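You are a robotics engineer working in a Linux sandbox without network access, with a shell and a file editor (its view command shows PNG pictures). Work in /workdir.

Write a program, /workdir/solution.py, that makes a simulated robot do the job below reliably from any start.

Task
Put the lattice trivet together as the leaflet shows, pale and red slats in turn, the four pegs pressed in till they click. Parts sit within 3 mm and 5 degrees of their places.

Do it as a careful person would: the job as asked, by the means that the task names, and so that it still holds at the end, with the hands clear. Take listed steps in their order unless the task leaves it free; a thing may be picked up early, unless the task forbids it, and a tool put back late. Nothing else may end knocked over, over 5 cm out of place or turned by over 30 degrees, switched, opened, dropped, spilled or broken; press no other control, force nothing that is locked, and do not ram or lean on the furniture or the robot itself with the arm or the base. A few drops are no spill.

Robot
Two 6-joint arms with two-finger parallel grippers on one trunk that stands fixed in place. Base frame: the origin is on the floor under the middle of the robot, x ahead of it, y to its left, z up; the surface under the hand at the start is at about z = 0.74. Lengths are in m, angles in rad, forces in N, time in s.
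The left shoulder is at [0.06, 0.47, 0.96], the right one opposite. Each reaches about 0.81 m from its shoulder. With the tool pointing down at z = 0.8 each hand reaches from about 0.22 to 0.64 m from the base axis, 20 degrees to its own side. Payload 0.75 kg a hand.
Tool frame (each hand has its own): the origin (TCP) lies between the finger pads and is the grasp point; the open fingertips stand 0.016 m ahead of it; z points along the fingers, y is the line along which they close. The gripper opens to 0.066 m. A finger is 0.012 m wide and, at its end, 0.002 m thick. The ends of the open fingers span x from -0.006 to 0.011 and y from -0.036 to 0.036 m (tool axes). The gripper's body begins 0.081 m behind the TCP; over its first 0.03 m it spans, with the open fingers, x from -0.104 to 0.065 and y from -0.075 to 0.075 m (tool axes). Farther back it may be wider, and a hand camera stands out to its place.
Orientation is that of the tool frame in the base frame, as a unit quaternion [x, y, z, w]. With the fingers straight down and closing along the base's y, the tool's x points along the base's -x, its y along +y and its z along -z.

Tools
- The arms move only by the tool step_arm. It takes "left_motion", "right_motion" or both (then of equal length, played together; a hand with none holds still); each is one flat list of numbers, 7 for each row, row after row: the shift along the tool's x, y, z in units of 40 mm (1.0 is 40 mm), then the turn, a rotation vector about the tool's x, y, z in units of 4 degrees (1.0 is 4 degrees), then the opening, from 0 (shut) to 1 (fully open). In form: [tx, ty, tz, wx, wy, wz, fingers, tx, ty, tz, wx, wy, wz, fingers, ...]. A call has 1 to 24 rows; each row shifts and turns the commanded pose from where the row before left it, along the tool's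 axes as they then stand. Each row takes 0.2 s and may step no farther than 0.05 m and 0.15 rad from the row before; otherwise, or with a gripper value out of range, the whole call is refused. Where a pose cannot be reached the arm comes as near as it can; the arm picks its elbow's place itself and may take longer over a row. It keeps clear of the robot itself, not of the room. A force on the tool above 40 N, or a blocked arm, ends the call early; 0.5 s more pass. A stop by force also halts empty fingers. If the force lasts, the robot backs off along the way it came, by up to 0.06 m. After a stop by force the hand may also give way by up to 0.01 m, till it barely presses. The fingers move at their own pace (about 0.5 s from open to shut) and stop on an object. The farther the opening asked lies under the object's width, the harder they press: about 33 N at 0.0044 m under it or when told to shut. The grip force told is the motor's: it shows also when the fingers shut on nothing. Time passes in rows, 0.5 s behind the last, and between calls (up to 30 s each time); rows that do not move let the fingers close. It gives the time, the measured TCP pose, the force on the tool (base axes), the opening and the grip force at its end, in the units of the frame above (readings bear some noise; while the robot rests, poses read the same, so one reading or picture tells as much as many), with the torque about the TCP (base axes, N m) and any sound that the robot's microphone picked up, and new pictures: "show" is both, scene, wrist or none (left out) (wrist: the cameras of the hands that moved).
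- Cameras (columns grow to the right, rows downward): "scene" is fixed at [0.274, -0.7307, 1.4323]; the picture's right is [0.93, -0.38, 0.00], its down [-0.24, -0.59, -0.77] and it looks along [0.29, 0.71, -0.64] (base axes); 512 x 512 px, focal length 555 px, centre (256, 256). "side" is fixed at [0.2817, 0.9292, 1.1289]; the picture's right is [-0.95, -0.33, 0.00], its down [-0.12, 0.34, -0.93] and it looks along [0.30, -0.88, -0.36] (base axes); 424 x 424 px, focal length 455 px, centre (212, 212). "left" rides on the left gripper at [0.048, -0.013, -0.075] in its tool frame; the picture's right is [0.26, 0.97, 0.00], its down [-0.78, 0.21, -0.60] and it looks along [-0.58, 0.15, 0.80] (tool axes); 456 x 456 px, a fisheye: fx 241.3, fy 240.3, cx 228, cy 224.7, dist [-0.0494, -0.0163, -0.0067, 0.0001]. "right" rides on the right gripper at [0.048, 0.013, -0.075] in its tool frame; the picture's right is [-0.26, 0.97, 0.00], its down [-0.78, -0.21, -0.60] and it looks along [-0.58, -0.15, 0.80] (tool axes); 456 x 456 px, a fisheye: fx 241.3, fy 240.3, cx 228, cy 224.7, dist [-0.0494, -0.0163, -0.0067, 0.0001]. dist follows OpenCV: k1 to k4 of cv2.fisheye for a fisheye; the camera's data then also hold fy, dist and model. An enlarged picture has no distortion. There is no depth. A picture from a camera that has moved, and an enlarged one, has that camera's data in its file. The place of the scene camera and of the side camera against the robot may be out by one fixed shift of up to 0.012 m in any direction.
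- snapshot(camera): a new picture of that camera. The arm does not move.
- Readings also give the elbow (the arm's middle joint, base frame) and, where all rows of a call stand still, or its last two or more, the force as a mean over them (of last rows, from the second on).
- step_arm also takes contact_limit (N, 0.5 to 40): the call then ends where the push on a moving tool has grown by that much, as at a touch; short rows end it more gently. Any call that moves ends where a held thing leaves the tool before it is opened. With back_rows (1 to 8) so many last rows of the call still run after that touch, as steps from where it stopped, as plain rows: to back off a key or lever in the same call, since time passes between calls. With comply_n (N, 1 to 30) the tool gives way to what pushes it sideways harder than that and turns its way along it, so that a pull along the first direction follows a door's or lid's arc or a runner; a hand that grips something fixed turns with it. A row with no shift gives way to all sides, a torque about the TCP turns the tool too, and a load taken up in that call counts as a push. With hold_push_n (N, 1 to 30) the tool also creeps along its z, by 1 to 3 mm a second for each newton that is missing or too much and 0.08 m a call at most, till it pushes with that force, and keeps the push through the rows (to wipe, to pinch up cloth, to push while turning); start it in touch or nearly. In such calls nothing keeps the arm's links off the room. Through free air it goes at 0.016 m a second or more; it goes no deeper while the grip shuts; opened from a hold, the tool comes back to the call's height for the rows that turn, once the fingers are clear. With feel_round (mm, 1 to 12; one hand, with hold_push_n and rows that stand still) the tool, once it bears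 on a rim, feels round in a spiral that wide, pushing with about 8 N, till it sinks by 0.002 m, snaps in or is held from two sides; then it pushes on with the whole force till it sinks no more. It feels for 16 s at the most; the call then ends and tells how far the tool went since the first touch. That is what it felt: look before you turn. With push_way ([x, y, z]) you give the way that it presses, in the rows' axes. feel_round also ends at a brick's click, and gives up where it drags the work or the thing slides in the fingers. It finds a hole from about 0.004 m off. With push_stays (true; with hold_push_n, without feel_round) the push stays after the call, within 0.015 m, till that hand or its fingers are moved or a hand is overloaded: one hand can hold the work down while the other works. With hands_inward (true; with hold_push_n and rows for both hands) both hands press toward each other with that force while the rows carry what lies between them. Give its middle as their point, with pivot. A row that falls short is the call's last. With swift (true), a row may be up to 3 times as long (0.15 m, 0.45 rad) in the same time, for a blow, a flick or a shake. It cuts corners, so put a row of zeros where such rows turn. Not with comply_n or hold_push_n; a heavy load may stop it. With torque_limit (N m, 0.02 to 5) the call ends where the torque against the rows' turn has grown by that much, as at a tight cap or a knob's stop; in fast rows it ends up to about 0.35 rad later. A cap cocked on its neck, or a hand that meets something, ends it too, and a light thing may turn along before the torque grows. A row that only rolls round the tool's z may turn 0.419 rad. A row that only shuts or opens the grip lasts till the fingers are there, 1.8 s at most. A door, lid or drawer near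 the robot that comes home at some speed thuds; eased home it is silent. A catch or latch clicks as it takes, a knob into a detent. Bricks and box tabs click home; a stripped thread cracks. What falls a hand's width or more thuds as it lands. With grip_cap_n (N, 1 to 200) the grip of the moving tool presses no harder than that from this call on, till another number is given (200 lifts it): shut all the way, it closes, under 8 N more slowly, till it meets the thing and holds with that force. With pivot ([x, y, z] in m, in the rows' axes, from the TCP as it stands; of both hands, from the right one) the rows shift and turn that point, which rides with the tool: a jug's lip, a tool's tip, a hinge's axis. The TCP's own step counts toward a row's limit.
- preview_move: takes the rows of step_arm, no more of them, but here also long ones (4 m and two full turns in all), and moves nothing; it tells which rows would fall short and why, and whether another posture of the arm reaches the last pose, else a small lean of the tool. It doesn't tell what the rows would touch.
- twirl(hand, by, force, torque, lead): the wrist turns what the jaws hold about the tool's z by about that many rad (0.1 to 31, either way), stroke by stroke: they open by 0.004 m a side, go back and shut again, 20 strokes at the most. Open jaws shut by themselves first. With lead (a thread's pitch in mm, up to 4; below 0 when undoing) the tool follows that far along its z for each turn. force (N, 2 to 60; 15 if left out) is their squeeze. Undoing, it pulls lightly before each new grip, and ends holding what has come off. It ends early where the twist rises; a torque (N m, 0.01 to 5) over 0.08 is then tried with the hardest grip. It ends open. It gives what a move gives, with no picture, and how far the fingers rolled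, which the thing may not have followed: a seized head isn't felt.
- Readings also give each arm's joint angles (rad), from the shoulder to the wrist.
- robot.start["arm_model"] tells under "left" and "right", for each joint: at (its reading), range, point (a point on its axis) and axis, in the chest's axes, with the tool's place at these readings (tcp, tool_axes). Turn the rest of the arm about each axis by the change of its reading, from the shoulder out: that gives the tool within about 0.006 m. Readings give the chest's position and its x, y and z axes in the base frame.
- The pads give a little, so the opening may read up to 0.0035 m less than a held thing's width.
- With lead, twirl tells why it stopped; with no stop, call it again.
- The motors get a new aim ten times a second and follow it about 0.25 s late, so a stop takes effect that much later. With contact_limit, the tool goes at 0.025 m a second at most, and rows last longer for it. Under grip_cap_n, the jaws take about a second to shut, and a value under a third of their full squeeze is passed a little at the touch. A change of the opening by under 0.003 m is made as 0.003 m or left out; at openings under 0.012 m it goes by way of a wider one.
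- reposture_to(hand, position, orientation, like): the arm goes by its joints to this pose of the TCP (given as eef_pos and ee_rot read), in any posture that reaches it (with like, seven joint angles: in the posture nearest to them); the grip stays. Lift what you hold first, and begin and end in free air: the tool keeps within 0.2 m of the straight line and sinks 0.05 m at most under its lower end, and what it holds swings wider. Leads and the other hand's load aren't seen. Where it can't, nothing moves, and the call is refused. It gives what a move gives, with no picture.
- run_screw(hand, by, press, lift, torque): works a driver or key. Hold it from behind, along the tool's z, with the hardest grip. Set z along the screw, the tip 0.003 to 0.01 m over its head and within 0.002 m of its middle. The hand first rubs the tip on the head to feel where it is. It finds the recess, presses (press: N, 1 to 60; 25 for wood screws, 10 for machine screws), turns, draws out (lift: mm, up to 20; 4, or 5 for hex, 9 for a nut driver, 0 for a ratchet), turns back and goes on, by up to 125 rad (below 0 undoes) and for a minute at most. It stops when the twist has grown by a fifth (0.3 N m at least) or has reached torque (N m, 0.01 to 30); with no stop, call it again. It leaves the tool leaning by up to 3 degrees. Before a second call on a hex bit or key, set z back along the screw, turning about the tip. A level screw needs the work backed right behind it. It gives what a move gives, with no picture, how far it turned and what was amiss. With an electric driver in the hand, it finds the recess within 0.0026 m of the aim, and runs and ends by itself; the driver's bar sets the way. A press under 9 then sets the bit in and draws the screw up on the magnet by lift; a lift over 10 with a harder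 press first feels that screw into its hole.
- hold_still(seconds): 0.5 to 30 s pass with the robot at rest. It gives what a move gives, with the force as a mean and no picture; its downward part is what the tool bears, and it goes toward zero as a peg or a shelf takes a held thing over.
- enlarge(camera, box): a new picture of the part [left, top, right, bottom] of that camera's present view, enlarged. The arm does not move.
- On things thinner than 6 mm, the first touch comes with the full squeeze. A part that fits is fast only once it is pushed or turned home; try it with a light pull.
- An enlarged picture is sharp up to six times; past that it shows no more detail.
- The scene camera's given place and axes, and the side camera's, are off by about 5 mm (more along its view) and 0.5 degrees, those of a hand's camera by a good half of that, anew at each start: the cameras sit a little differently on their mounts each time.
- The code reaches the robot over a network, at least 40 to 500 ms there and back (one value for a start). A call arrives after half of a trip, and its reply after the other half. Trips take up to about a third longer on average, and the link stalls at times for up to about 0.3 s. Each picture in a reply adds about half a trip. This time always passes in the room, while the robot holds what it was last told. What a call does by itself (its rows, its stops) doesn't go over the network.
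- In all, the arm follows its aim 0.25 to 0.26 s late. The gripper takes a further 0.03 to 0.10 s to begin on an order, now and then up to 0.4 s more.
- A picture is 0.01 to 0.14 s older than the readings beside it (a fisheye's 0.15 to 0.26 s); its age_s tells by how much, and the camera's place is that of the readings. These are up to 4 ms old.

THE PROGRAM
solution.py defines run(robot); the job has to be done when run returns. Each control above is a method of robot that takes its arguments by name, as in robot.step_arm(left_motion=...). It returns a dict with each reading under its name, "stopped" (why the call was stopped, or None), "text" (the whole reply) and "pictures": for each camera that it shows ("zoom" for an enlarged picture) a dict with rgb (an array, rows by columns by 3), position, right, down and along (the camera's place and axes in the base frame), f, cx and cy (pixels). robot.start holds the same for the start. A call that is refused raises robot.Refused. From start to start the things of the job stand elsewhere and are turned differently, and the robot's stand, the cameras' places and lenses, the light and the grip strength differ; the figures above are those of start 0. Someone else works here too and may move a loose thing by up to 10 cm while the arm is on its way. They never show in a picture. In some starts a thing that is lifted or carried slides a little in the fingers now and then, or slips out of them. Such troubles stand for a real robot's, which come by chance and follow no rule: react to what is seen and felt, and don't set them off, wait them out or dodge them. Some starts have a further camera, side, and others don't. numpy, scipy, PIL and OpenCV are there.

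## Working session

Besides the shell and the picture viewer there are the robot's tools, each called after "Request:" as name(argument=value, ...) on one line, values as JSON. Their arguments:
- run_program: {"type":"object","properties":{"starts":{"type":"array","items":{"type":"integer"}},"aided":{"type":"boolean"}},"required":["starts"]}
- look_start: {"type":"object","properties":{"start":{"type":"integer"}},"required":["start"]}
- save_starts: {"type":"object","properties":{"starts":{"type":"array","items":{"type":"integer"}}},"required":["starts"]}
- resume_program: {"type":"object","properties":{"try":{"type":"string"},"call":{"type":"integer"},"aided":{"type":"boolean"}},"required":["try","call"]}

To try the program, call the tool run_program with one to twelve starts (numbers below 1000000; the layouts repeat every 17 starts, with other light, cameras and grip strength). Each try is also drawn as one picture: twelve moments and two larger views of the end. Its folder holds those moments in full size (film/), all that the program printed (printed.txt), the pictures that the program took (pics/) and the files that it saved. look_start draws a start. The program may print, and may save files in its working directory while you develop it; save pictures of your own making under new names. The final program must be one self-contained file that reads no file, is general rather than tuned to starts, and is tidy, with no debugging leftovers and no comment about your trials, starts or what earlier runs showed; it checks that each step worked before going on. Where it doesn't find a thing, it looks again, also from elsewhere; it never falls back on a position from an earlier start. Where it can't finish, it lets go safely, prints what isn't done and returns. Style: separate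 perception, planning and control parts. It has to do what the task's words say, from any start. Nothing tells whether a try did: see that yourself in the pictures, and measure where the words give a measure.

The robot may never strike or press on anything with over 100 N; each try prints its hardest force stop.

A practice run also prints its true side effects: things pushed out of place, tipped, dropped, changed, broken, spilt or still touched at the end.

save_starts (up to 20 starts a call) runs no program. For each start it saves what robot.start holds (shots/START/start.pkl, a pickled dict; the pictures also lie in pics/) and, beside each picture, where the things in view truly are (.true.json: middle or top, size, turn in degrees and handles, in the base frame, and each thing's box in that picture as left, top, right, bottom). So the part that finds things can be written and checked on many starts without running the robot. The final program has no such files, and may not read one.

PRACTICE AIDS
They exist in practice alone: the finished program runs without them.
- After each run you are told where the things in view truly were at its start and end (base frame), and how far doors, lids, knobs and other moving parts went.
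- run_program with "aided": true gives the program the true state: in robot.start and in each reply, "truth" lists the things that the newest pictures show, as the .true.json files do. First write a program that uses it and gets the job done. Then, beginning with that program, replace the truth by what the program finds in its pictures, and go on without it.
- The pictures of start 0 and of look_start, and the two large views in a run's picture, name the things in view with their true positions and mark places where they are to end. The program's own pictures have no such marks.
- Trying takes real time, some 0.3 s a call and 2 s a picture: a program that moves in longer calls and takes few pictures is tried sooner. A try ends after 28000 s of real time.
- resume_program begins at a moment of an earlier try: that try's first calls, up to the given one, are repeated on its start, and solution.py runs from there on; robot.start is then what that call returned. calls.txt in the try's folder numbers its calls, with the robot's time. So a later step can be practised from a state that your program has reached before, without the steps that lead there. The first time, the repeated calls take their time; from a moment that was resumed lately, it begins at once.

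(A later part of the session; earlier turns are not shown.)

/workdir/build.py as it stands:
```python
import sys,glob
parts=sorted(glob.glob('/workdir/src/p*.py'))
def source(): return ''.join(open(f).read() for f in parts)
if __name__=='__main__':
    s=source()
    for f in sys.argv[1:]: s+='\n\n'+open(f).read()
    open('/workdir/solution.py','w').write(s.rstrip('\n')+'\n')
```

```bash
cd /workdir; sed -n 1,300p src/p6_skills.py
```

```text
# =============================================================================
# Control: moving about and looking
# =============================================================================

class Observer:
    """Moves both arms about freely, and keeps the scene up to date with their cameras."""

    def __init__(self, robot):
        self.link, self.scene = Link(robot), Scene()
        self.arms = [Arm(self.link, side) for side in ("left", "right")]
        self.random = np.random.default_rng(0)
        self.sightings, self.stay = [], 0

    def other(self, arm):
        return self.arms[arm is self.arms[0]]

    def nearest_first(self, spot):
        return sorted(self.arms, key=lambda arm: (bool(arm.load), norm(arm.kinematics.shoulder - spot)))

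    def travel(self, arm, joints):
        things = self.scene.things() + self.other(arm).bulk
        arm.reset_trim()
        if not arm.follow(plan_route(arm, joints, things), pace=0.03 if arm.load else 0.045):
            raise Trouble(f"the {arm.side} arm was stopped on its way: {self.link.reply['stopped']}")

    def rest(self, arm):
        if np.abs(arm.joints - rest_posture(arm)).max() > 0.1:
            self.travel(arm, rest_posture(arm))

    def hover(self, arm, tool):
        """Takes the tool to a pose in free air, with the other arm out of the way."""
        self.rest(self.other(arm))
        self.travel(arm, arm.kinematics.joints(tool))
        arm.reposture(arm.command)

    def view(self, arm, points, distance, side=Z):
        """A picture of the points in a list, which is empty where the arm can't take one."""
        joints = plan_view(arm, points, self.scene.things(), distance, side)
        if joints is None:
            return []
        self.hover(arm, arm.kinematics.tool(joints))
        return [arm.picture(calibrated=arm.table_colour is not None)]

    def two_views(self, points, distance, slant=0.55):
        """Pictures of the points from either side of the nearest free arm, or else of the other one."""
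        pictures = []
        for arm in self.nearest_first(points.mean(0)):
            home = np.angle(as_complex(arm.kinematics.shoulder - points.mean(0)))
            for bearing in () if pictures else home + np.array([-1, 1]) * self.random.uniform(0.7, 1.3):
                pictures += self.view(arm, points, distance, view_side(bearing, slant))
        return pictures

    def watch(self, helper, lookouts, points):
        """Enlarged pictures of points from each of an arm's postures, beginning with the nearest."""
        pictures = []
        for joints in sorted(lookouts, key=lambda joints: norm(joints - helper.joints)):
            if np.abs(joints - helper.joints).max() > 0.05:
                self.travel(helper, joints)
            pictures.append(helper.close_up(points))
        return pictures

    def looks_for_frame(self):
        """Pictures of where the frame was, and then of all over the table, each taken when it is asked for."""
        spots = [[x, y, TABLE] for y in (0, 0.2, -0.2, 0.4, -0.4) for x in (0.5, 0.36)]
        for spot in np.array(([self.scene.frame.position] * 2 if self.scene.frame else []) + spots):
            side = view_side(self.random.uniform(0, 2 * np.pi), 0.2)
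            yield from self.view(self.nearest_first(spot)[0], square(spot, 0.17), 0.3, side)

    def locate_frame(self, pictures=()):
        """Finds the frame in one of these pictures, or else in new ones."""
        scene = self.scene
        for picture in itertools.chain(pictures, self.looks_for_frame()):
            frame = find_frame(picture, yaw_of(scene.frame.pose) if scene.frame else 0, scene.fitted)
            note('locate', frame and (frame.position * 1000, yaw_of(frame.pose) / DEG, frame.match), picture=picture, things=[frame] if frame else [])
            if frame:
                scene.frame = Thing(FRAME, frame.pose)
                return
        raise Trouble("the frame is not in sight")

    def calibrate(self, views):
        """Looks at the empty frame from many sides, till both arms' kinematics agree about it."""
        scene = self.scene
        for _ in range(4):
            pictures = {arm: [] for arm in self.arms}
            for arm, distance in itertools.product(self.arms, np.resize([0.25, 0.17, 0.2, 0.28], views)):
                side = view_side(2.4 * len(self.sightings) + self.random.uniform(-0.3, 0.3), 0.5)
                for picture in self.view(arm, apply(scene.frame.pose, FRAME.edges[::12, :3]), distance, side):
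                    pictures[arm].append(picture)
                    frame = find_frame(picture, yaw_of(scene.frame.pose), ())
                    if frame:
                        scene.frame.pose = frame.pose
                        self.sightings.append(Sighting(picture, frame, self.stay))
            for arm in self.arms:
                if arm.table_colour is None and len(pictures[arm]) > 2:
                    arm.mount = locate_camera(arm, pictures[arm])
            if self.sightings:
                scene.frame.pose, trust = calibrate(self.arms, self.sightings)
                self.stay = self.sightings[-1].stay
                note('calibrated', (trust * 10).astype(int), [s.stay for s in self.sightings], scene.frame.position * 1000, yaw_of(scene.frame.pose) / DEG)
                if min(trust @ [seen.arm is arm for seen in self.sightings] for arm in self.arms) > 3.3:
                    for arm in self.arms:
                        if arm.table_colour is None:
                            arm.table_colour = table_colour(pictures[arm], scene.frame)
                    return
            self.locate_frame()
        raise Trouble("the hand cameras do not agree about the frame")

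    def overview(self, spread):
        """Pictures of the whole table; spread varies where they are taken from."""
        pictures = []
        for arm in self.arms:
            for x, y in ((0.30, 0.14), (0.46, 0.14), (0.66, 0.16), (0.70, 0.40), (0.56, 0.32), (0.42, 0.42)):
                spot = np.array([x, -arm.kinematics.sign * y, TABLE]) + spread * self.random.uniform(-0.04, 0.04, 3) * [1, 1, 0]
                side = view_side(self.random.uniform(0, 2 * np.pi), 0.3 * spread)
                pictures += self.view(arm, square(spot, 0.12), 0.28 - 0.04 * spread, side)
        return pictures

    def survey(self, shapes=KINDS):
        """Looks over the table for the missing parts of these shapes; for all parts where the boards are new or moved."""
        scene = self.scene
        pictures = self.overview(0 if scene.table is None else 1)
        note('survey', pictures=pictures)
        if scene.table is None:
            scene.table, scene.fixtures = find_fixtures(pictures)
        elif follow_boards(pictures, scene):
            note('boards moved', [thing.position * 1000 for thing in scene.fixtures[:3]])
            scene.loose, shapes = [], KINDS
        self.locate_frame(best_views(pictures, scene.frame.points, 2))
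        found, hunches = find_parts(pictures, scene, shapes)
        scene.loose += found
        note('found', [(f.shape.name[:3], *(f.position * 1000).astype(int).tolist(), int(np.arccos(f.pose[2, 2]) / DEG), round(float(merit(f)), 2)) for f in scene.loose])
        for shape in shapes:
            for hunch in [hunch for hunch in hunches if hunch.shape is shape][:scene.missing(shape) + 1]:
                if scene.missing(shape) and credit(hunch, scene) > 0.15 and distinct([hunch], scene.parts()):
                    self.search(hunch.position, 0.045, shape)

    def search(self, spot, radius, shape):
        """Looks at a place from two sides, and finds the loose parts of a shape there anew; gives the pictures."""
        scene, spot = self.scene, np.r_[spot[:2], TABLE + 0.02]
        reach = radius + shape.size[0] / 2
        pictures = self.two_views(square(spot, 0.7 * reach), min(0.11 + 0.8 * reach, 0.28))
        scene.loose = [part for part in scene.loose
                       if part.shape is not shape or norm((part.position - spot)[:2]) > 0.6 * radius]
        found = find_parts(pictures, scene, [shape], norm(map_points(spot[2]) - spot) < reach + 0.015)[0]
        for picture in pictures:
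            note('search', spot * 1000, radius, [(f.shape.name, (f.position * 1000).round(), int(np.arccos(f.pose[2, 2]) / DEG), round(float(f.score), 2), round(float(f.match), 2)) for f in found], picture=picture, things=found)
        for part in found:
            part.inspected = radius < 0.07
        scene.loose += found
        return pictures

    def check_load(self, arm):
        """Measures how the part sits in the fingers; gives the picture."""
        picture = arm.picture()
        seen = fit_held([picture], arm.held)
        note('load', seen.match, seen.seen, twist_of(inverse(arm.tool) @ seen.pose @ inverse(arm.load.pose)) * 1000, arm.gap, picture=picture, things=[seen])
        if seen.shape is PEG:
            close_up = arm.close_up(seen.points)
            seen = fit_held_closely(close_up, [arm.held, seen])
            note('closely', seen.match, seen.seen, twist_of(inverse(arm.tool) @ seen.pose @ inverse(arm.load.pose)) * 1000, picture=close_up, things=[seen])
        arm.load.match = seen.match
        if is_made_out(seen):
            arm.load.pose = inverse(arm.tool) @ seen.pose
        return picture

    def sight_load(self, arm, lookouts):
        """Measures the frame's place, and the held bar against it, with both hands' cameras."""
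        scene, bar = self.scene, arm.held
        region = np.vstack([bar.points, square(np.r_[bar.position[:2], TABLE + 0.01], 0.06)])
        pictures = [arm.picture()] + self.watch(self.other(arm), lookouts, region)
        for picture in pictures:
            trivet = track_trivet(picture, scene.frame.pose, scene.fitted, arm.bulk)
            note('  trivet', picture.arm.side, trivet.match, trivet.seen, twist_of(inverse(scene.frame.pose) @ trivet.pose) * 1000)
            if trivet.match > FAIR_MATCH and picture.arm is arm:
                scene.frame.pose = trivet.pose
            elif trivet.match > FAIR_MATCH:
                picture.align(trivet, scene.frame.pose)
        seen = fit_held(pictures, bar, arm.bulk[:2] + [scene.trivet])
        for picture in pictures:
            note('sight', seen.match, seen.seen, twist_of(inverse(arm.tool) @ seen.pose @ inverse(arm.load.pose)) * 1000, picture=picture, things=[Thing(seen.shape, inverse(picture.offset) @ seen.pose)])
        if seen.match > 0.35:
            arm.load.pose = inverse(arm.tool) @ seen.pose

    def hover_at_frame(self, arm, tool):
        """Hovers at a pose in the frame's frame, and measures from there the load and the frame's place."""
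        scene = self.scene
        for first in (True, False):
            before = scene.frame.pose
            self.hover(arm, before @ tool)
            picture = self.check_load(arm) if arm.load else arm.picture()
            seen = track_trivet(picture, before, scene.fitted, [arm.held] if arm.load else [])
            note('frame', seen.match, seen.seen, twist_of(inverse(before) @ seen.pose) * 1000, picture=picture, things=[seen])
            if seen.match > FAIR_MATCH:
                scene.frame.pose = seen.pose
                break
            if first:
                self.locate_frame()
                if norm(twist_of(inverse(before) @ scene.frame.pose) * [0, 0, 0.15, 1, 1, 0]) > 0.02:
                    raise Trouble("the frame has been moved")

    def views_of_trivet(self, points, distance, slant, doubtful=None):
        """Two pictures of points, brought into line with the trivet; that is taken without a doubtful step's part."""
        scene, steps = self.scene, [step for step in self.scene.fitted if step != doubtful]
        pictures = self.two_views(points, distance, slant)
        for picture in pictures:
            trivet = track_trivet(picture, scene.frame.pose, steps, [] if doubtful is None else [scene.placed(doubtful)])
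            note('align', trivet.match, trivet.seen, twist_of(inverse(scene.frame.pose) @ trivet.pose) * 1000)
            if trivet.match > FAIR_MATCH:
                picture.align(trivet, scene.frame.pose)
        return pictures

    def judge_seat(self, pictures, step):
        """What pictures show in a fitted step's place; the scene takes it as inspected if it lies well."""
        scene, (shape, place) = self.scene, STEPS[step]
        where = scene.frame.pose @ place
        around = scene.things(fitted=False) + [scene.placed(other) for other in scene.fitted if other != step]
        seen = fit_seated(pictures, shape, where, around)
        for picture in pictures[-2:]:
            note('seat', step, seen.match, seen.seen, twist_of(inverse(where) @ seen.pose) * 1000, picture=picture, things=[seen])
        if is_seated(seen, where):
            scene.fitted[step].pose = inverse(scene.frame.pose) @ seen.pose
        scene.fitted[step].inspected = is_seated(seen, where)
        return seen

    def look_at_seat(self, step):
        """Looks closely at a fitted step's place, twice if its part seems amiss; gives what is seen there."""
        shape, pictures = STEPS[step][0], []
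        for slant in (0.9, 0.7) if shape is PEG else (0.55, 0.7):
            pictures += self.views_of_trivet(self.scene.placed(step).points, 0.1 + 0.45 * shape.size[0], slant, step)
            seen = self.judge_seat(pictures, step)
            if self.scene.fitted[step].inspected:
                break
        return seen

    def review(self, steps):
        """Looks at the whole trivet; parts of these steps that seem amiss no longer count as inspected."""
        pictures = self.views_of_trivet(apply(self.scene.frame.pose, FRAME.edges[::12, :3]), 0.21, 0.5)
        for step in steps:
            self.judge_seat(pictures, step)


# =============================================================================
# Control: the hands' skills
# =============================================================================

HOVER = 0.045
ASKEW = 0.0007
TOUCH = 14


class Worker(Observer):
    """What the hands can do with the parts; each skill checks its outcome and updates the scene."""

    def close_on(self, arm, tool, width, span, things):
        """Goes in along the fingers, as far over a span open as there is room for, and grips something of a width."""
        plays = np.array([PICK_PLAY, 0.004, 0.005, 0.007, 0.009])
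        room = [hand_clearance(tool, span + 2 * play, things, enough=0.002, floor=-np.inf) for play in plays]
        arm.opening = min((span + 2 * plays[room > room[0] - 0.0003].max()) / FULL_OPENING, 1)
        arm.line(tool @ shift(-0.030 * Z))
        if any(arm.ease(tool @ shift(-0.018 * Z)) < 0.008 for _ in range(2)):
            if arm.line(tool, SLOW, contact_limit=TOUCH) and norm((arm.tool - tool)[:3, 3]) > 0.003:
                arm.ease(tool, contact_limit=TOUCH)
        note('close_on', twist_of(inverse(tool) @ arm.tool) * 1000, self.link.reply['stopped'])
        if norm((arm.tool - tool)[:3, 3]) < 0.006:
            arm.grip(0)
            note('gap', arm.gap)
            if max(EMPTY_GAP, width - 0.006) < arm.gap < span + 0.005:
                return
        self.let_go(arm, span)
        raise Trouble("the fingers missed their hold")

    def let_go(self, arm, width):
        """Opens a little, draws back along the fingers, and opens fully."""
        arm.load = None
        arm.grip(width + 2 * RELEASE_PLAY + 0.002)
        arm.line(arm.tool @ shift(-0.025 * Z))
        arm.opening = 1.0
        arm.line(shift(0.015 * Z) @ arm.tool @ shift(-0.025 * Z), still=2)

    def pick(self, pick):
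        arm, part = pick.arm, pick.part
        self.hover(arm, shift(0.015 * Z) @ pick.tool @ shift(-HOVER * Z))
        things = self.scene.things(without=part)
        picture = arm.picture()
        seen = fit_resting(picture, part, things)
        note('pick', part.shape.name, seen.score, seen.match, seen.seen, twist_of(inverse(part.pose) @ seen.pose) * 1000, picture=picture, things=[seen])
        if merit(seen) < 0.22:
            raise Trouble(f"the {part.shape.name} is not where it was")
        if isinstance(part.shape, NotchedBar):
            turned = fit_resting(picture, Thing(part.shape, seen.pose @ spin(X, np.pi)), things)
            note('turned', merit(seen), merit(turned))
            if merit(turned) > merit(seen) + 0.03:
                raise Trouble(f"the {part.shape.name} lies the other way up")
        part.pose = seen.pose
        if hand_clearance(pick.tool[None], pick.span + 2 * PICK_PLAY, things, floor=-np.inf)[0] < -0.003:
            raise Trouble(f"there is no room for the fingers at the {part.shape.name}")
        self.close_on(arm, pick.tool, pick.width, pick.span, things + [part])
        self.scene.loose.remove(part)
        arm.load = pick.load
        arm.line(shift(0.05 * Z) @ arm.tool)
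```

```bash
cd /workdir; sed -n 301,560p src/p6_skills.py
```

```text
        self.check_load(arm)
        if part.shape is PEG and (arm.gap > pick.width + ASKEW or arm.load.match < 0.4):
            raise Trouble("the peg sits askew in the fingers")

    def set_down(self, arm):
        """Lays the load on a free spot; gives it as it should lie there."""
        tool = plan_set_down(arm, self.scene)
        self.hover(arm, shift(0.04 * Z) @ tool)
        arm.line(shift(0.012 * Z) @ tool)
        arm.line(tool, SLOW, contact_limit=8)
        self.scene.loose.append(arm.held)
        self.let_go(arm, arm.gap)
        return self.scene.loose[-1]

    def hand_over(self, giver, steps):
        """Passes the load to the other hand, and gives that hand's arm."""
        taker, shape = self.other(giver), giver.load.shape
        onward = fitting_costs(self.arms, self.scene, steps)
        cost, give, take, width = plan_handover(giver, taker, giver.load, giver.gap, self.scene, onward)
        note('handover', cost, width)
        if give is None:
            raise Trouble(f"no way to hand the {shape.name} over")
        self.hover(giver, give)
        self.check_load(giver)
        self.travel(taker, taker.kinematics.joints(giver.held.pose @ take @ shift(-0.06 * Z)))
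        taker.reposture(taker.command)
        try:
            self.take_from(giver, take, width)
        except Trouble:
            self.let_go(taker, taker.gap)
            raise
        self.let_go(giver, giver.gap)
        self.rest(giver)
        self.check_load(taker)
        return taker

    def take_from(self, giver, take, width):
        """The other hand looks at the load that is held out to it, and grips it too."""
        taker, offer, hand = self.other(giver), giver.held, Thing(hand_for(giver.gap), giver.tool)
        picture = taker.picture()
        giver.check_hold()
        seen = fit_edges([picture], offer, 12, (0.02,) * 3 + (0.003,) * 3, [hand])
        note('offer', seen.score, seen.match, seen.seen, twist_of(inverse(offer.pose) @ seen.pose) * 1000, picture=picture, things=[seen])
        self.close_on(taker, (seen if is_made_out(seen) else offer).pose @ take, width, width, [hand])
        if offer.shape is PEG and taker.gap > width + ASKEW:
            raise Trouble("the other hand gets no good hold of the peg")
        taker.load = Thing(offer.shape, inverse(take))

    def proudness(self, arm, place):
        """How far the higher end of the held bar stands over a place in the frame."""
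        misfit = apply(inverse(self.scene.frame.pose), arm.held.points) - apply(place, arm.load.shape.points)
        note('down', misfit[:, 2].min() * 1000, misfit[:, 2].max() * 1000, misfit.mean(0) * 1000)
        return misfit[:, 2].max()

    def work_down(self, arm, entry):
        """Lowers the held bar as far as it goes, shaking it where it hangs."""
        arm.ease(entry.above(7))
        arm.settle(entry.above(0))
        height = lowest = entry.height(arm.tool)
        stalls = 0
        while height > 2.5 and stalls < (4 if height > 5 else 2):
            tools = entry.shake(height, 1 + 1.5 * stalls) if stalls else entry.descent(height)
            arm.follow(arm.kinematics.joints(tools), SLOW, push=5 * bool(stalls))
            height = entry.height(arm.tool)
            note('stage', stalls, height, twist_of(inverse(entry.basis) @ arm.tool @ inverse(entry.grasp)) * 1000, arm.force)
            stalls, lowest = (0, height) if height < lowest - 2.5 else (stalls + 1, lowest)

    def enter_bar(self, arm, step, place):
        """Works the held runner or slat into a place in the frame; tells whether it got there."""
        frame = self.scene.frame
        lookouts = plan_lookouts(self.other(arm), arm, (frame.pose @ place)[:3, 3] + 0.02 * Z, self.scene.things())
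        self.sight_load(arm, lookouts)
        for _ in range(2):
            self.work_down(arm, Entry(arm, frame.pose @ place))
            self.sight_load(arm, lookouts)
            if self.proudness(arm, place) < (0.010 if arm.load.shape is RUNNER else 0.005):
                return True
            arm.line(Entry(arm, frame.pose @ place).above(10), 2 * SLOW)
            self.sight_load(arm, lookouts)
        return False

    def lay_end_bar(self, arm, step, place):
        """Lays the held end bar on a place of the frame; tells whether it got there."""
        tool = self.scene.frame.pose @ place @ inverse(arm.load.pose)
        arm.line(shift(0.024 * Z) @ tool)
        for height in (0.011, 0.004):
            arm.ease(shift(height * Z) @ tool)
        arm.line(tool, SLOW)
        note('stage', 0, (arm.tool - tool)[2, 3] * 1000, (arm.tool - tool)[:3, 3] * 1000, arm.force)
        self.check_load(arm)
        return self.proudness(arm, place) < 0.007

    def aim_peg(self, arm, lookouts, hole):
        """Brings the held peg plumb over a hole by sight; gives the peg's pose against the hole, or None."""
        peg, grasp = None, arm.load.pose
        arm.ease(plan_upright(arm.tool, arm.held.pose, hole + 0.014 * Z))
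        for _ in range(4):
            arm.settle(plan_upright(arm.tool, arm.tool @ grasp, hole + 0.006 * Z))
            points = np.vstack([arm.held.points, square(hole, 0.012)])
            close_ups = [arm.close_up(points)] + self.watch(self.other(arm), lookouts, points)
            peg = find_peg_over_hole(close_ups, arm.held, hole, arm.bulk[0])
            if peg is None:
                break
            grasp = inverse(arm.tool) @ peg
            note('aim', (tip_of(peg) - hole) * 1000, peg[:2, 2] / DEG, (tip_of(peg) - tip_of(arm.held.pose)) * 1000)
            if norm((tip_of(peg) - hole)[:2]) < 0.002 and norm(peg[:2, 2]) < 3 * DEG:
                break
        return peg

    def probe(self, arm, tool):
        """Sets the held peg down over a tool pose, and stirs it; yields how high it stands after each."""
        arm.ease(shift(0.011 * Z) @ tool)
        arm.line(shift(0.0065 * Z) @ tool, SLOW)
        arm.bear_down(tool, 6)
        yield (arm.tool - tool)[2, 3]
        circle = np.vstack([turn(np.outer(np.arange(7) * 60 * DEG, Z)) @ X * 0.0017, 0 * X])
        arm.follow(arm.kinematics.joints(shift(circle + (arm.tool - tool)[2, 3] * Z) @ tool), SLOW, push=6)
        yield (arm.tool - tool)[2, 3]

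    def feel_for_hole(self, arm, rest, offsets):
        """Tries the peg, which stands in the end bar, at spots around a tool pose; tells whether it sank in."""
        heights = []
        for offset in offsets:
            for height in self.probe(arm, shift(offset) @ rest):
                note('probe', (arm.tool - rest)[:3, 3] * 1000, offset * 1000, arm.force)
                if 0 < height < max(0.0038, np.median(heights or 0) - 0.002):
                    return True
                heights.append(height)
            if heights[-1] <= 0:
                break
            arm.line(shift((0.011 - heights[-1]) * Z) @ arm.tool, 2 * SLOW)
        arm.ease(shift(0.011 * Z) @ rest)
        return False

    def enter_peg(self, arm, step, place):
        """Lowers the held peg through the end bar into the frame's hole; tells whether it got there."""
        hole = self.scene.hole_for(step)
        self.scene.fitted[BAR_OF[step]].inspected = False
        lookouts = plan_lookouts(self.other(arm), arm, hole + 0.004 * Z, self.scene.things())
        for _ in range(3):
            peg = self.aim_peg(arm, lookouts, hole)
            if peg is None:
                break
            upright = plan_upright(arm.tool, peg, np.zeros(3))
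            arm.settle(shift(hole + 0.003 * Z) @ upright)
            arm.line(shift(hole - 0.006 * Z) @ upright, SLOW)
            note('bar', ((arm.tool - upright)[:3, 3] - hole) * 1000, arm.force)
            if arm.tool[2, 3] - upright[2, 3] < hole[2] - 0.003:
                rest = shift(tip_of(self.scene.frame.pose @ place)) @ upright
                return self.feel_for_hole(arm, rest, plan_probes(self.scene, step))
            arm.line(shift(0.02 * Z) @ arm.tool, 2 * SLOW)
            self.check_load(arm)
        return False

    def fit(self, arm, steps):
        """Sets the load into the place of one of these steps, and gives that step."""
        scene, shape = self.scene, arm.load.shape
        enter = {PEG: self.enter_peg, END_BAR: self.lay_end_bar}.get(shape, self.enter_bar)
        for _ in range(3):
            cost, step, place = plan_fitting(arm, scene, steps)
            note('fit', shape.name, step, cost, arm.side, np.arccos(-(place @ inverse(arm.load.pose))[2, 2].clip(-1, 1)) / DEG)
            if not np.isfinite(cost):
                break
            if shape is PEG and not scene.fitted[BAR_OF[step]].inspected:
                self.look_at_seat(BAR_OF[step])
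            place = inverse(scene.frame.pose) @ place
            aside = -0.04 * np.sign(place[0, 3]) * X * (shape is END_BAR)
            self.hover_at_frame(arm, shift(HOVER * Z + aside) @ place @ inverse(arm.load.pose))
            if enter(arm, step, place):
                self.release(arm)
                scene.fitted[step] = Thing(*STEPS[step])
                return step
            arm.line(shift(0.03 * Z) @ arm.tool, 2 * SLOW)
            self.check_load(arm)
        raise Trouble(f"the {shape.name} does not go into its place")

    def release(self, arm):
        """Lets go of a fitted part; a runner, which went in tilted, is helped to drop."""
        width = arm.gap
        if arm.load.shape is RUNNER:
            arm.load = None
            arm.grip(0.016)
            arm.follow(arm.kinematics.joints(arm.tool @ shift(np.outer([4, -4, 0], Y) * MM)), SLOW)
        self.let_go(arm, width)

    def press(self, step):
        """Pushes a peg down with the shut fingertips; tells whether it clicked, and how proud they stayed."""
        arm, press = plan_press(self.arms, self.scene, step)
        self.hover_at_frame(arm, shift(0.055 * Z) @ press)
        tool, arm.opening = self.scene.frame.pose @ press, 0.0
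        note('press', arm.side, np.arccos(-tool[2, 2].clip(-1, 1)) / DEG)
        arm.line(shift(0.028 * Z) @ tool, still=3)
        arm.ease(shift(0.017 * Z) @ tool)
        arm.line(tool, SLOW, contact_limit=6)
        note('touch', (arm.tool - tool)[:3, 3] * 1000, arm.force)
        clicked = self.link.heard("snap")
        for force in range(6, 42, 3):
            done = arm.bear_down(tool, force)
            note('push', force, twist_of(inverse(tool) @ arm.tool)[:3] * 1000, (arm.tool - tool)[:3, 3] * 1000, arm.force)
            clicked, proud = clicked or self.link.heard("snap"), arm.tool[2, 3] - tool[2, 3]
            if clicked or not done or arm.force[2] > 33 or proud < -0.005:
                break
        if clicked:
            arm.bear_down(tool, min(force, 20))
        self.lift_off(arm, tool)
        return clicked, proud

    def slide(self, arm, tools):
        """Presses on a loose part with the shut fingertips at the first of these poses, and takes it through the others."""
        self.hover(arm, shift(0.045 * Z) @ tools[0])
        arm.opening = 0.0
        arm.line(shift(0.02 * Z) @ tools[0], still=3)
        arm.ease(shift(0.005 * Z) @ tools[0])
        for _ in range(2):
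            arm.bear_down(tools[0], 6)
            note('slide', (arm.tool - tools[0])[:3, 3] * 1000, arm.force)
        arm.follow(arm.kinematics.joints(shift((arm.tool - tools[0])[2, 3] * Z) @ tools[1:]), SLOW, push=6)
        note('slid', (arm.tool - tools[-1])[:3, 3] * 1000, arm.force)
        self.lift_off(arm, tools[-1])

    def lift_off(self, arm, tool):
        """Raises the shut fingertips from a pose, and opens them."""
        arm.reset_trim()
        arm.line(shift(0.03 * Z) @ tool)
        arm.opening = 1.0
        arm.line(shift(0.055 * Z) @ tool, still=2)

    def drag(self, arm, tools):
        """Grips the frame's wall at the first of these poses and pulls it through the others."""
        scene, before = self.scene, self.scene.frame.pose
        self.hover_at_frame(arm, inverse(before) @ shift(0.015 * Z) @ tools[0] @ shift(-HOVER * Z))
        tools = scene.frame.pose @ inverse(before) @ tools
        self.close_on(arm, tools[0], 0.010, 0.010, scene.things(without=scene.frame))
        grasp = inverse(scene.frame.pose) @ arm.tool
        arm.follow(arm.kinematics.joints(tools[1:]), pace=0.012)
        note('drag', twist_of(inverse(tools[-1]) @ arm.tool) * 1000, arm.force, self.link.reply['stopped'])
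        scene.frame.pose = arm.tool @ inverse(grasp)
        self.stay += 1
        self.let_go(arm, 0.016)
        self.locate_frame()
```

```bash
cd /workdir; cat src/p7_job.py; cat dev/harness.py
```

```text
# =============================================================================
# The job
# =============================================================================

SETBACKS = (Trouble, ValueError, LookupError, cv2.error)
MOST_TRIES = 12


class Job:
    """Works through the leaflet, and sorts out what goes wrong on the way.

    The doubt is a part that has to be looked for if the step in hand should fail.
    """

    def __init__(self, robot):
        self.worker = Worker(robot)
        self.scene, self.arms = self.worker.scene, self.worker.arms
        self.pressed, self.failed_picks, self.doubt, self.reviewed = set(), [], None, False

    def open_steps(self, steps=range(len(STEPS))):
        return [step for step in steps
                if step not in self.scene.fitted or (STEPS[step][0] is PEG and step not in self.pressed)]

    def get_ready(self):
        """Calibrates the arms on the empty frame, and finds what lies on the table."""
        for arm in self.arms:
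            arm.reposture(rest_posture(arm))
        self.worker.locate_frame()
        self.worker.calibrate(views=5)
        for _ in range(2):
            if any(map(self.scene.missing, KINDS)):
                self.worker.survey()

    def bring_frame_near(self):
        """Drags the frame to where the arms can do the open steps best."""
        scene, stay = self.scene, self.worker.stay
        for _ in range(5):
            room = room_map(scene.table, [TRUNK] + scene.fixtures + scene.loose)
            plans = plan_drags(self.arms, scene.frame.pose, [STEPS[step] for step in self.open_steps()], room)
            strokes = (plan_stroke(self.arms, strokes[0], scene) if strokes else () for _, strokes in plans)
            stroke = next(stroke for stroke in strokes if stroke is not None)
            note('drags', plans[0][0], len(plans[0][1]), bool(stroke))
            if not stroke:
                break
            self.worker.drag(*stroke)
        if self.worker.stay > stay and not scene.fitted:
            self.worker.calibrate(views=3)

    def choose_pick(self, steps):
        """The best pick for these steps, of a part that is known well enough."""
        scene, shape = self.scene, STEPS[steps[0]][0]
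        if not any(part.shape is shape for part in scene.loose):
            self.worker.survey([shape])
        for _ in range(6):
            parts = [part for part in scene.loose if part.shape is shape]
            if not parts:
                raise Trouble(f"no {shape.name} is in sight")
            pick = plan_pick(self.arms, scene, steps, self.failed_picks)
            part, cost = (pick.part, pick.cost) if pick else (min(parts, key=lambda part: part.inspected), np.inf)
            if not part.inspected and (shape is PEG or cost > TIGHT_COST):
                self.worker.search(part.position, 0.045, shape)
            elif cost < (np.inf if shape is PEG else TIGHT_COST) or stands(part) or not self.dislodge(part, cost):
                break
        if not pick or pick.part not in scene.loose:
            raise Trouble(f"the {shape.name} can't be gripped where it lies")
        return pick

    def dislodge(self, part, cost):
        """Slides a part that is hard to grip where it lies, and finds it again; tells whether there was a way."""
        part.inspected, slide = False, plan_slide(self.arms, self.scene, part, cost)
        if slide:
            arm, tools = slide
            note('SLIDE', part.shape.name, arm.side, part.position * 1000, (tools[-1] - tools[0])[:3, 3] * 1000)
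            self.doubt = part
            self.worker.slide(arm, tools)
            part.pose = shift((tools[-1] - tools[0])[:3, 3] / 2) @ part.pose
            self.recover()
        return bool(slide)

    def confirm(self, step):
        """Counts a step's part as fitted only if it is seen to lie in its place."""
        scene, self.doubt = self.scene, self.scene.placed(step)
        seen = self.worker.look_at_seat(step)
        if not scene.fitted[step].inspected and not scene.peg_in(step):
            del scene.fitted[step]
            self.pressed.discard(step)
            if seen.match > 0.62:
                scene.loose.append(seen)
                self.doubt = None
            raise Trouble(f"the {seen.shape.name} does not lie in its place")
        scene.fitted[step].inspected, self.doubt = True, None

    def fit_one(self, steps):
        """Takes a part to the place of one of these steps."""
        worker, pick = self.worker, self.choose_pick(steps)
        arm, self.doubt = pick.arm, pick.part
        note('PICK', pick.part.shape.name, arm.side, pick.part.position * 1000, pick.cost, pick.width, pick.span, np.arccos(-pick.tool[2, 2].clip(-1, 1)) / DEG, pick.load.position * 1000)
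        self.failed_picks.append(pick.tool)
        worker.pick(pick)
        for _ in range(3):
            if not np.isfinite(plan_fitting(arm, self.scene, steps)[0]):
                arm = worker.hand_over(arm, steps)
        worker.fit(arm, steps)
        self.failed_picks.pop()
        self.doubt = None

    def press_home(self, step):
        """Presses a standing peg till it clicks; one that won't go down counts as loose again."""
        scene = self.scene
        for _ in range(2):
            clicked, proud = self.worker.press(step)
            if clicked or proud < 0.005:
                self.pressed.add(step)
                scene.fitted[step].inspected = clicked
                return
        self.doubt = Thing(PEG, shift((proud - 0.0015) * Z) @ scene.placed(step).pose)
        del scene.fitted[step]
        scene.loose.append(self.doubt)
        raise Trouble("the peg does not click in")

    def free_hands(self):
        """Sets down what the hands hold; notes where a part may lie that is no longer known."""
        for arm in self.arms:
            if arm.load and arm.gap < EMPTY_GAP:
                self.doubt, arm.load = arm.held, None
            if arm.load:
                self.doubt = self.worker.set_down(arm)
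            if arm.opening < 1:
                self.worker.let_go(arm, arm.gap)

    def recover(self):
        """Gets the hands free, and looks for the part in doubt: close by, then farther around."""
        self.free_hands()
        if self.doubt:
            scene, shape, spot, self.doubt = self.scene, self.doubt.shape, self.doubt.position, None
            pictures = self.worker.search(spot, 0.05, shape)
            near = [board for board in scene.fixtures[:2] if distance_from(board, spot) < 0.08]
            note('boards', [board_match(pictures, board) for board in near])
            if any(board_match(pictures, board) < FAIR_MATCH for board in near):
                self.worker.survey([shape])
            if scene.missing(shape):
                self.worker.search(spot, 0.14, shape)

    def unchecked(self):
        """The fitted steps that have not been looked at since they were done or touched."""
        return [step for step, part in self.scene.fitted.items() if not part.inspected]

    def advance(self):
        """Does the next thing: presses a standing peg, checks what was done last, fits a part, or takes a last look."""
        standing = [step for step in self.open_steps() if step in self.scene.fitted]
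        if standing:
            self.press_home(standing[0])
        elif self.unchecked():
            self.confirm(self.unchecked()[0])
        elif self.open_steps():
            self.reviewed = False
            self.fit_one(self.next_steps())
        else:
            self.worker.review(GROUPS[1] + GROUPS[2])
            self.reviewed = True

    def next_steps(self):
        return next(filter(None, map(self.open_steps, GROUPS)), [])

    def start_over(self):
        """Forgets where the parts for the next steps lie, and looks for them all over the table."""
        for shape in {STEPS[step][0] for step in self.next_steps()}:
            self.scene.loose = [part for part in self.scene.loose if part.shape is not shape]
            self.worker.survey([shape])

    def assemble(self):
        failures, troubled = collections.Counter(), True
        while self.open_steps() or self.unchecked() or not self.reviewed:
            stage = len(self.open_steps())
            try:
                if troubled:
                    self.recover()
                    if failures[stage] % 4 == 3:
                        self.start_over()
                    self.bring_frame_near()
                troubled = False
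                checkpoint(self, self.next_steps())
                self.advance()
            except SETBACKS as trouble:
                note('TROUBLE', trouble, '' if isinstance(trouble, Trouble) else traceback.format_exc())
                troubled, failures[stage] = True, failures[stage] + 1
                if failures[stage] == MOST_TRIES:
                    raise
                print(f"Trying again: {trouble}.")

    def finish(self):
        self.free_hands()
        for arm in self.arms:
            self.worker.rest(arm)


def persist(action, tries=3):
    """Runs an action, again after a setback; tells whether it got through."""
    for _ in range(tries):
        try:
            action()
            return True
        except SETBACKS as trouble:
            note('TROUBLE', trouble, '' if isinstance(trouble, Trouble) else traceback.format_exc())
            print(f"Setback: {trouble}.")
    return False


def run(robot):
    job = Job(robot)
    if persist(job.get_ready):
        persist(job.assemble, tries=1)
    persist(job.finish)
    left = [STEPS[step][0].name for step in job.open_steps() + job.unchecked()]
    print("Not done: " + ", ".join(left) + "." if left else "The trivet is put together.")
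import pickle,sys,time,os,traceback,io
np.set_printoptions(precision=1,suppress=True,linewidth=250)
TEXTS=open('texts.txt','a'); NOTES=open('notes.txt','a'); COUNT=[0]; SHOTS=[0]; CLOCK=[0]
def draw(p,things,scale=1,around=()):
    im=cv2.resize(p.rgb,None,fx=scale,fy=scale,interpolation=cv2.INTER_CUBIC).copy()
    for t in things:
        e=EdgeSamples(p,t.shape,t.pose,around)
        for (u,v),pol in zip(e.pixels*scale,e.polarity): im[max(0,int(v-.5)):int(v+1.5),max(0,int(u-.5)):int(u+1.5)]=(0,160,255) if pol else (0,255,0)
    return im
def pack(p): return dict(side=p.arm.side,joints=p.joints,data=dict(p.data,rgb=cv2.imencode('.png',p.rgb)[1]),kin=p.arm.kinematics.__dict__,mount=p.arm.mount,gap=p.arm.gap,colour=p.arm.table_colour)
def note(*a,picture=None,things=(),pictures=()):
    tag=''
    for p in ([picture] if picture is not None else pictures):
        SHOTS[0]+=1; tag=f'[n{SHOTS[0]:03d}]'
        pickle.dump(dict(pack(p),things=[(t.shape.name,t.pose) for t in things],fitted=sorted(JOB[0].scene.fitted)),open(f'n{SHOTS[0]:03d}.pkl','wb'))
    print(f'#{COUNT[0]}',tag,*[f'{x:.3f}' if isinstance(x,float) else x for x in a],file=NOTES,flush=True)
_call=Link.call
def _counted(self,control,**kw):
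    try: r=_call(self,control,**kw)
    finally: COUNT[0]+=1
    CLOCK[0]=r['clock']
    extra=[l for l in r['text'].split('\n') if not l.startswith(('left','right','chest','clock','taken')) and 'stops so far' not in l and 'times; it has an f' not in l and l.strip()]
    if extra: note('   reply',[l.replace('; the commanded pose now lies on the row\'s line, as far along as the tool got','').replace('the force on the tool changed by as much as was asked','touch') for l in extra])
    if not COUNT[0]%50: print(list(r),r['text'],file=TEXTS,flush=True)
    return r
Link.call=_counted
SHAPES={s.name:s for s in (FRAME,RUNNER,PALE_SLAT,RED_SLAT,END_BAR,PEG,BOARD,HOLDER,LEAFLET)}
JOB=[None]
class Saver(pickle.Pickler):
    def persistent_id(s,o):
        if isinstance(o,Shape) and SHAPES.get(o.name) is o: return ('shape',o.name)
        if isinstance(o,Link): return ('link',)
        if isinstance(o,type) and globals().get(o.__name__) is o and o.__module__ in(__name__,'<run_path>'): return ('class',o.__name__)
    def reducer_override(s,o):
        if type(o).__name__ in('Job','Worker','Scene','Arm','Thing','Kinematics','Lens','Sighting','Shape'): return object.__new__,(type(o),),o.__dict__
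        return NotImplemented
LIMIT={'troubles':12,'clock':3800,'same':5}; TROUBLES=[0]; LAST=[]
class Abort(Exception): pass
_print=print
def print(*a,**k):
    if not k and str(a[0]).startswith('Trying again'):
        TROUBLES[0]+=1
        LAST.append(a[0])
        if TROUBLES[0]>LIMIT['troubles'] or (len(LAST)>=LIMIT['same'] and len(set(LAST[-LIMIT['same']:]))==1) or CLOCK[0]>LIMIT['clock']: _print(*a); raise Abort('troubles')
    _print(*a,**k)
_run0=run
def run(robot):
    try: _run0(robot)
    except Abort as e: _print('ABORT',e)
    _print(f'clock {CLOCK[0]:.0f} calls {COUNT[0]} cpu {time.process_time():.0f}')
def checkpoint(job,name):
    if CLOCK[0]>LIMIT['clock']: raise Abort('clock')
    with open(f'cp_{COUNT[0]}.pkl','wb') as f: Saver(f).dump((job,COUNT[0],SHOTS[0],{k:v for k,v in job.worker.link.reply.items() if k!='pictures'}))
    note('== checkpoint',name,f'clock {CLOCK[0]:.0f} cpu {time.process_time():.0f}')
def restore(robot,path):
    link=Link(robot)
    class Loader(pickle.Unpickler):
        def persistent_load(s,k): return SHAPES[k[1]] if k[0]=='shape' else link if k[0]=='link' else globals()[k[1]]
    job,COUNT[0],SHOTS[0],reply=Loader(open(path,'rb')).load(); link.reply={**reply,**link.reply}; JOB[0]=job; return job
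_init=Job.__init__
def _remember(self,robot): _init(self,robot); JOB[0]=self
Job.__init__=_remember
def resume_from(path):
    def init(self,robot):
        _init(self,robot) if 'left' in robot.start.get('pictures',{}) and 'right' in robot.start['pictures'] else None
        self.__dict__.update(restore(robot,'/workdir/runs/'+path).__dict__); JOB[0]=self
        for a in self.arms: a.reset_trim(); a.aim=a.joints
    Job.__init__=init; Job.get_ready=lambda self:None
```

```bash
cd /workdir; ls runs/046_start57/pics | grep png | sed -n '150,300p' | tr '\n' ' '; echo; sed -n '1,3p' runs/046_start57/calls.txt; cat dev/nt.sh; cat dev/lib.py; cat dev/sh.py dev/zp.py
```

```text
339_zoom.png 352_right.png 353_zoom.png 361_right.png 364_right.png 367_right.png 373_right.png 384_right.png 388_right.png 391_right.png 404_right.png 407_right.png 413_right.png 416_right.png 417_right.png 420_zoom.png 429_right.png 430_zoom.png 437_right.png 440_right.png 443_right.png 450_right.png 454_right.png 455_right.png 458_zoom.png 471_right.png 472_zoom.png 480_right.png 483_right.png 486_right.png 493_right.png 496_right.png 497_right.png 500_zoom.png 507_right.png 508_zoom.png 516_right.png 520_right.png 524_left.png 530_left.png 533_left.png 538_left.png 545_right.png 549_right.png 553_left.png 557_left.png 560_left.png 565_right.png 571_left.png 574_left.png 577_left.png 580_left.png 584_left.png 588_left.png 591_left.png 594_left.png 597_left.png 602_left.png 606_right.png 609_right.png 612_right.png 615_right.png 618_right.png 621_right.png 624_right.png 627_right.png 632_right.png 636_left.png 639_left.png 642_left.png 646_left.png 649_left.png 652_left.png 657_right.png 661_right.png 665_right.png 669_right.png 673_right.png 676_right.png 679_right.png 685_right.png 689_right.png 692_left.png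 702_left.png 705_left.png 708_right.png 717_right.png 720_right.png 725_right.png 731_right.png 734_right.png 738_left.png 741_left.png 745_left.png 751_left.png 752_zoom.png 755_left.png 756_zoom.png 759_zoom.png 761_zoom.png 766_zoom.png 767_zoom.png 784_left.png 799_right.png 802_right.png 806_left.png 809_left.png 812_left.png 818_left.png 819_zoom.png 822_left.png 823_zoom.png 826_zoom.png 828_zoom.png 831_zoom.png 832_zoom.png 852_right.png 866_right.png 869_right.png 873_left.png 877_left.png 881_left.png 887_left.png 888_zoom.png 891_left.png 892_zoom.png 896_right.png 905_right.png 906_zoom.png 910_right.png 911_zoom.png 914_zoom.png 916_zoom.png 930_right.png 944_right.png 947_right.png 951_left.png 954_left.png 958_left.png 964_left.png 965_zoom.png 969_left.png 970_zoom.png 974_right.png 983_right.png 984_zoom.png 987_right.png 988_zoom.png 991_left.png 
1 1.9 s reposture_to
2 4.2 s reposture_to
3 8.3 s step_arm
#!/bin/bash
# nt.sh RUN from to [width] [extra filter]
awk -v a=$2 -v b=$3 '{n=substr($1,2)+0} n>=a && n<=b' /workdir/runs/$1/notes.txt | grep -vE "   ease|  trivet|  spot|align${5:+|$5}" | sed -e 's/np.float64//g; s/array//g; s/  */ /g' | awk '{k=$0; sub(/\[n[0-9]+\]/,"",k)} k!=p {print} {p=k}' | cut -c1-${4:-170}
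import sys,pickle,glob,time; sys.path.insert(0,'/workdir')
import build
def note(*a,**k):
    if VERBOSE[0]: print(*a)
VERBOSE=[True]
open('/tmp/SRC.py','w').write(build.source()); exec(compile(build.source(),'/tmp/SRC.py','exec'))
from PIL import Image
np.set_printoptions(precision=2,suppress=True,linewidth=200)
def mont(ims,nc,out='pics/m.png',scale=1):
    ims=[np.dstack([i]*3) if i.ndim==2 else i for i in ims]
    h=max(i.shape[0] for i in ims); w=max(i.shape[1] for i in ims)
    W=np.zeros((h*((len(ims)+nc-1)//nc),w*nc,3),np.uint8)
    for k,i in enumerate(ims): W[k//nc*h:k//nc*h+i.shape[0],k%nc*w:k%nc*w+i.shape[1]]=np.clip(i,0,255)
    if scale!=1: W=cv2.resize(W,None,fx=scale,fy=scale,interpolation=cv2.INTER_AREA if scale<1 else cv2.INTER_CUBIC)
    Image.fromarray(W).save('/workdir/'+out)
S10=[0,2,3,4,6,7,9,13,15,16]
def d10(s): return pickle.load(open(f'/workdir/runs/010_start{s}/log.pkl','rb'))
class FakeRobot: pass
def fake_arms(s):
    R=FakeRobot(); R.start=pickle.load(open(f'/workdir/shots/{s}/start.pkl','rb'))
    return {k:Arm(Link(R),k) for k in('left','right')}
def pic_of(arms,d,cal=True):
    a=arms[d['side']]; a.link.reply=d['r']; return Picture(a,d['pic'],cal)
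def draw(p,things,scale=1,around=(),im=None):
    im=cv2.resize(p.rgb if im is None else im,None,fx=scale,fy=scale,interpolation=cv2.INTER_CUBIC).copy()
    for t in things:
        e=EdgeSamples(p,t.shape,t.pose,around)
        for (u,v),pol in zip(e.pixels*scale,e.polarity): im[max(0,int(v-.5)):int(v+1.5),max(0,int(u-.5)):int(u+1.5)]=(0,0,255) if pol else (0,200,0)
    return im
def align(where,ref):
    return where@spin(Z,np.pi) if where[:3,0]@ref[:3,0]<0 else where
def cal10(s,D=None,verbose=False,only=None):
    D=D or d10(s); arms=fake_arms(s); F=pickle.load(open('/workdir/dev/frames10.pkl','rb'))[s]; S=[]; ref=None
    for k,a in arms.items(): a.mount=locate_camera(a,[pic_of(arms,d,False) for d in D['log'] if d['side']==k][:9])
    for k,side,q,T,info,sc,seen in F:
        if only and not only(k,side): continue
        p=pic_of(arms,D['log'][k],False); w=p.pose@T
        if norm(w[:2,3]-[.5,0])>.2: continue
        if ref is None: ref=w
        if w[:3,0]@ref[:3,0]<0:
            w=w@spin(Z,np.pi); A=np.diag([-1,-1,1,-1,-1,1.]); info=A@info@A
        f=Thing(FRAME,w); f.information=info
        S.append(Sighting(p,f,int(s==3 and np.linalg.norm(w[:2,3]-[.517,-.034])<.045)))
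    t=time.time(); places,mis=calibrate(list(arms.values()),S)
    if verbose:
        tf=[t for t in D['truth'] if 'frame' in t['name']][0]
        print(s,round(time.time()-t,2),'frame err',(places[0][:2,3]-tf['centre'][:2])*1000,round(wrap(yaw_of(places[0])-tf['yaw']*DEG,np.pi)/DEG,1),'mis',np.round(mis).astype(int))
        for a in arms.values(): print('   ',np.r_[a.kinematics.offsets,twist_of(inverse(a.nominal.base)@a.kinematics.base),twist_of(inverse(a.nominal.hand)@a.kinematics.hand)].__mul__(1000).round(1))
        E=np.array([twist_of(inverse(places[x.stay])@x.pose) for x,m in zip(S,mis) if m<6]); print('    rms',E.std(0)*1000)
    return D,arms,places,S
SH={'long dark runner':RUNNER,'pale slat':PALE_SLAT,'red slat':RED_SLAT,'end bar':END_BAR,'brass peg':PEG}
def true_things(truth,only_flat=True):
    out=[]
    for t in truth:
        if t['name'] in SH and (not only_flat or (t['tilt']==0 and t['name']!='brass peg')):
            x=Thing(SH[t['name']],flat_pose(*t['centre'],t['yaw']*DEG+(np.pi/2 if t['name']=='end bar' else 0))); x.tilt=t['tilt']; out.append(x)
    return out
def load_cal(s):
    arms=fake_arms(s); c,places=pickle.load(open('/workdir/dev/cal10.pkl','rb'))[s]
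    for k,a in arms.items(): a.kinematics.__dict__; a.kinematics=Kinematics(k); a.kinematics.__dict__.update(c[k][0]); a.mount=c[k][1]
    return d10(s),arms,places
exec(open('/workdir/dev/truth.py').read())
import json
def shot_truth(s):
    th={}
    for f in glob.glob(f'/workdir/shots/{s}/pics/*.true.json'):
        for t in json.load(open(f))['things']: th[(t['name'],tuple(t['centre']))]=t
    return list(th.values())
def top_view(sc,extra=(),scale=1):
    im=np.dstack([sc.table*60]*3).astype(np.uint8).copy()
    col={'dark':(150,90,60),'pale':(255,255,200),'red':(255,0,0),'brass':(255,220,0),'grey':(100,200,255),'wood':(120,120,120),'cloth':(200,0,200)}
    for t in sc.things()+list(extra):
        c=(t.points[:,1::-1]-MAP_CORNER[::-1])/MAP_CELL
        cv2.polylines(im,[cv2.convexHull(np.round(c).astype(np.int32))],True,col[t.shape.material])
    return im[::-1,::-1][30:370,70:630].copy()
SHAPES={s.name:s for s in (FRAME,RUNNER,PALE_SLAT,RED_SLAT,END_BAR,PEG,BOARD,HOLDER,LEAFLET)}
class FakeArm:
    def __init__(s,d):
        s.side,s.joints,s.mount,s.gap=d['side'],d['joints'],d['mount'],d['gap']; s.kinematics=Kinematics(s.side); s.kinematics.__dict__.update(d['kin']); s.tool=s.kinematics.tool(s.joints); s.lens=Lens(d['data'])
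def unpack(d):
    if d['data']['rgb'].ndim<3: d['data']['rgb']=cv2.imdecode(d['data']['rgb'],1)
    a=FakeArm(d); a.table_colour=d.get('colour'); return Picture(a,d['data'])
def checkpoint(*a): pass
def load_cp(path):
    R=FakeRobot(); R.start={}; link=Link(R)
    class Loader(pickle.Unpickler):
        def persistent_load(s,k): return SHAPES[k[1]] if k[0]=='shape' else link if k[0]=='link' else globals()[k[1]]
    job,_,_,link.reply=Loader(open('/workdir/runs/'+path,'rb')).load(); return job
def noted(run,n):
    d=pickle.load(open(glob.glob(f'/workdir/runs/{run}/n{n:03d}.pkl')[0],'rb'))
    return unpack(d),[Thing(SHAPES.get(k) or assembly(tuple(d.get('fitted',()))),w) for k,w in d['things']]
def moves(run):
    out=[]
    with open(glob.glob(f'/workdir/runs/{run}/moves.pkl')[0],'rb') as f:
        try:
            while True: out.append(pickle.load(f))
        except EOFError: return out

def wrap(angle, period=2 * np.pi): return (angle + period / 2) % period - period / 2
from lib import *
# sh.py RUN n n ... : whole pictures
ims=[]
for a in sys.argv[1:]:
    if '_' in a: run=a; continue
    raw=a.endswith('r'); n=int(a.rstrip('r')); p,T=noted(run,n)
    im=draw(p,[] if raw else T,1); cv2.putText(im,run.split('start')[1]+':'+str(n),(5,20),0,.6,(255,255,255),2); ims.append(im)
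mont(ims,min(3,len(ims)))
from lib import *
# zp.py RUN x,y,z =half n n ... : crops about a point
ims=[]; half=45
for a in sys.argv[1:]:
    if a.startswith('='): half=int(a[1:]); continue
    if '_' in a: run=a; continue
    if ',' in a: spot=np.array([float(x) for x in a.split(',')])/1000; continue
    raw=a.endswith('r'); n=int(a.rstrip('r')); p,T=noted(run,n)
    k=330//(2*half)+1; im=draw(p,[] if raw else T,k)
    c=p.pixels(spot[None])[0]; u,v=(np.clip(c,half,456-half)*k).astype(int); h=half*k
    im=cv2.resize(im[v-h:v+h,u-h:u+h],(300,300),interpolation=cv2.INTER_AREA); cv2.putText(im,run.split('start')[1]+':'+str(n),(5,20),0,.6,(255,255,255),2); ims.append(im)
mont(ims,min(4,len(ims)))
```

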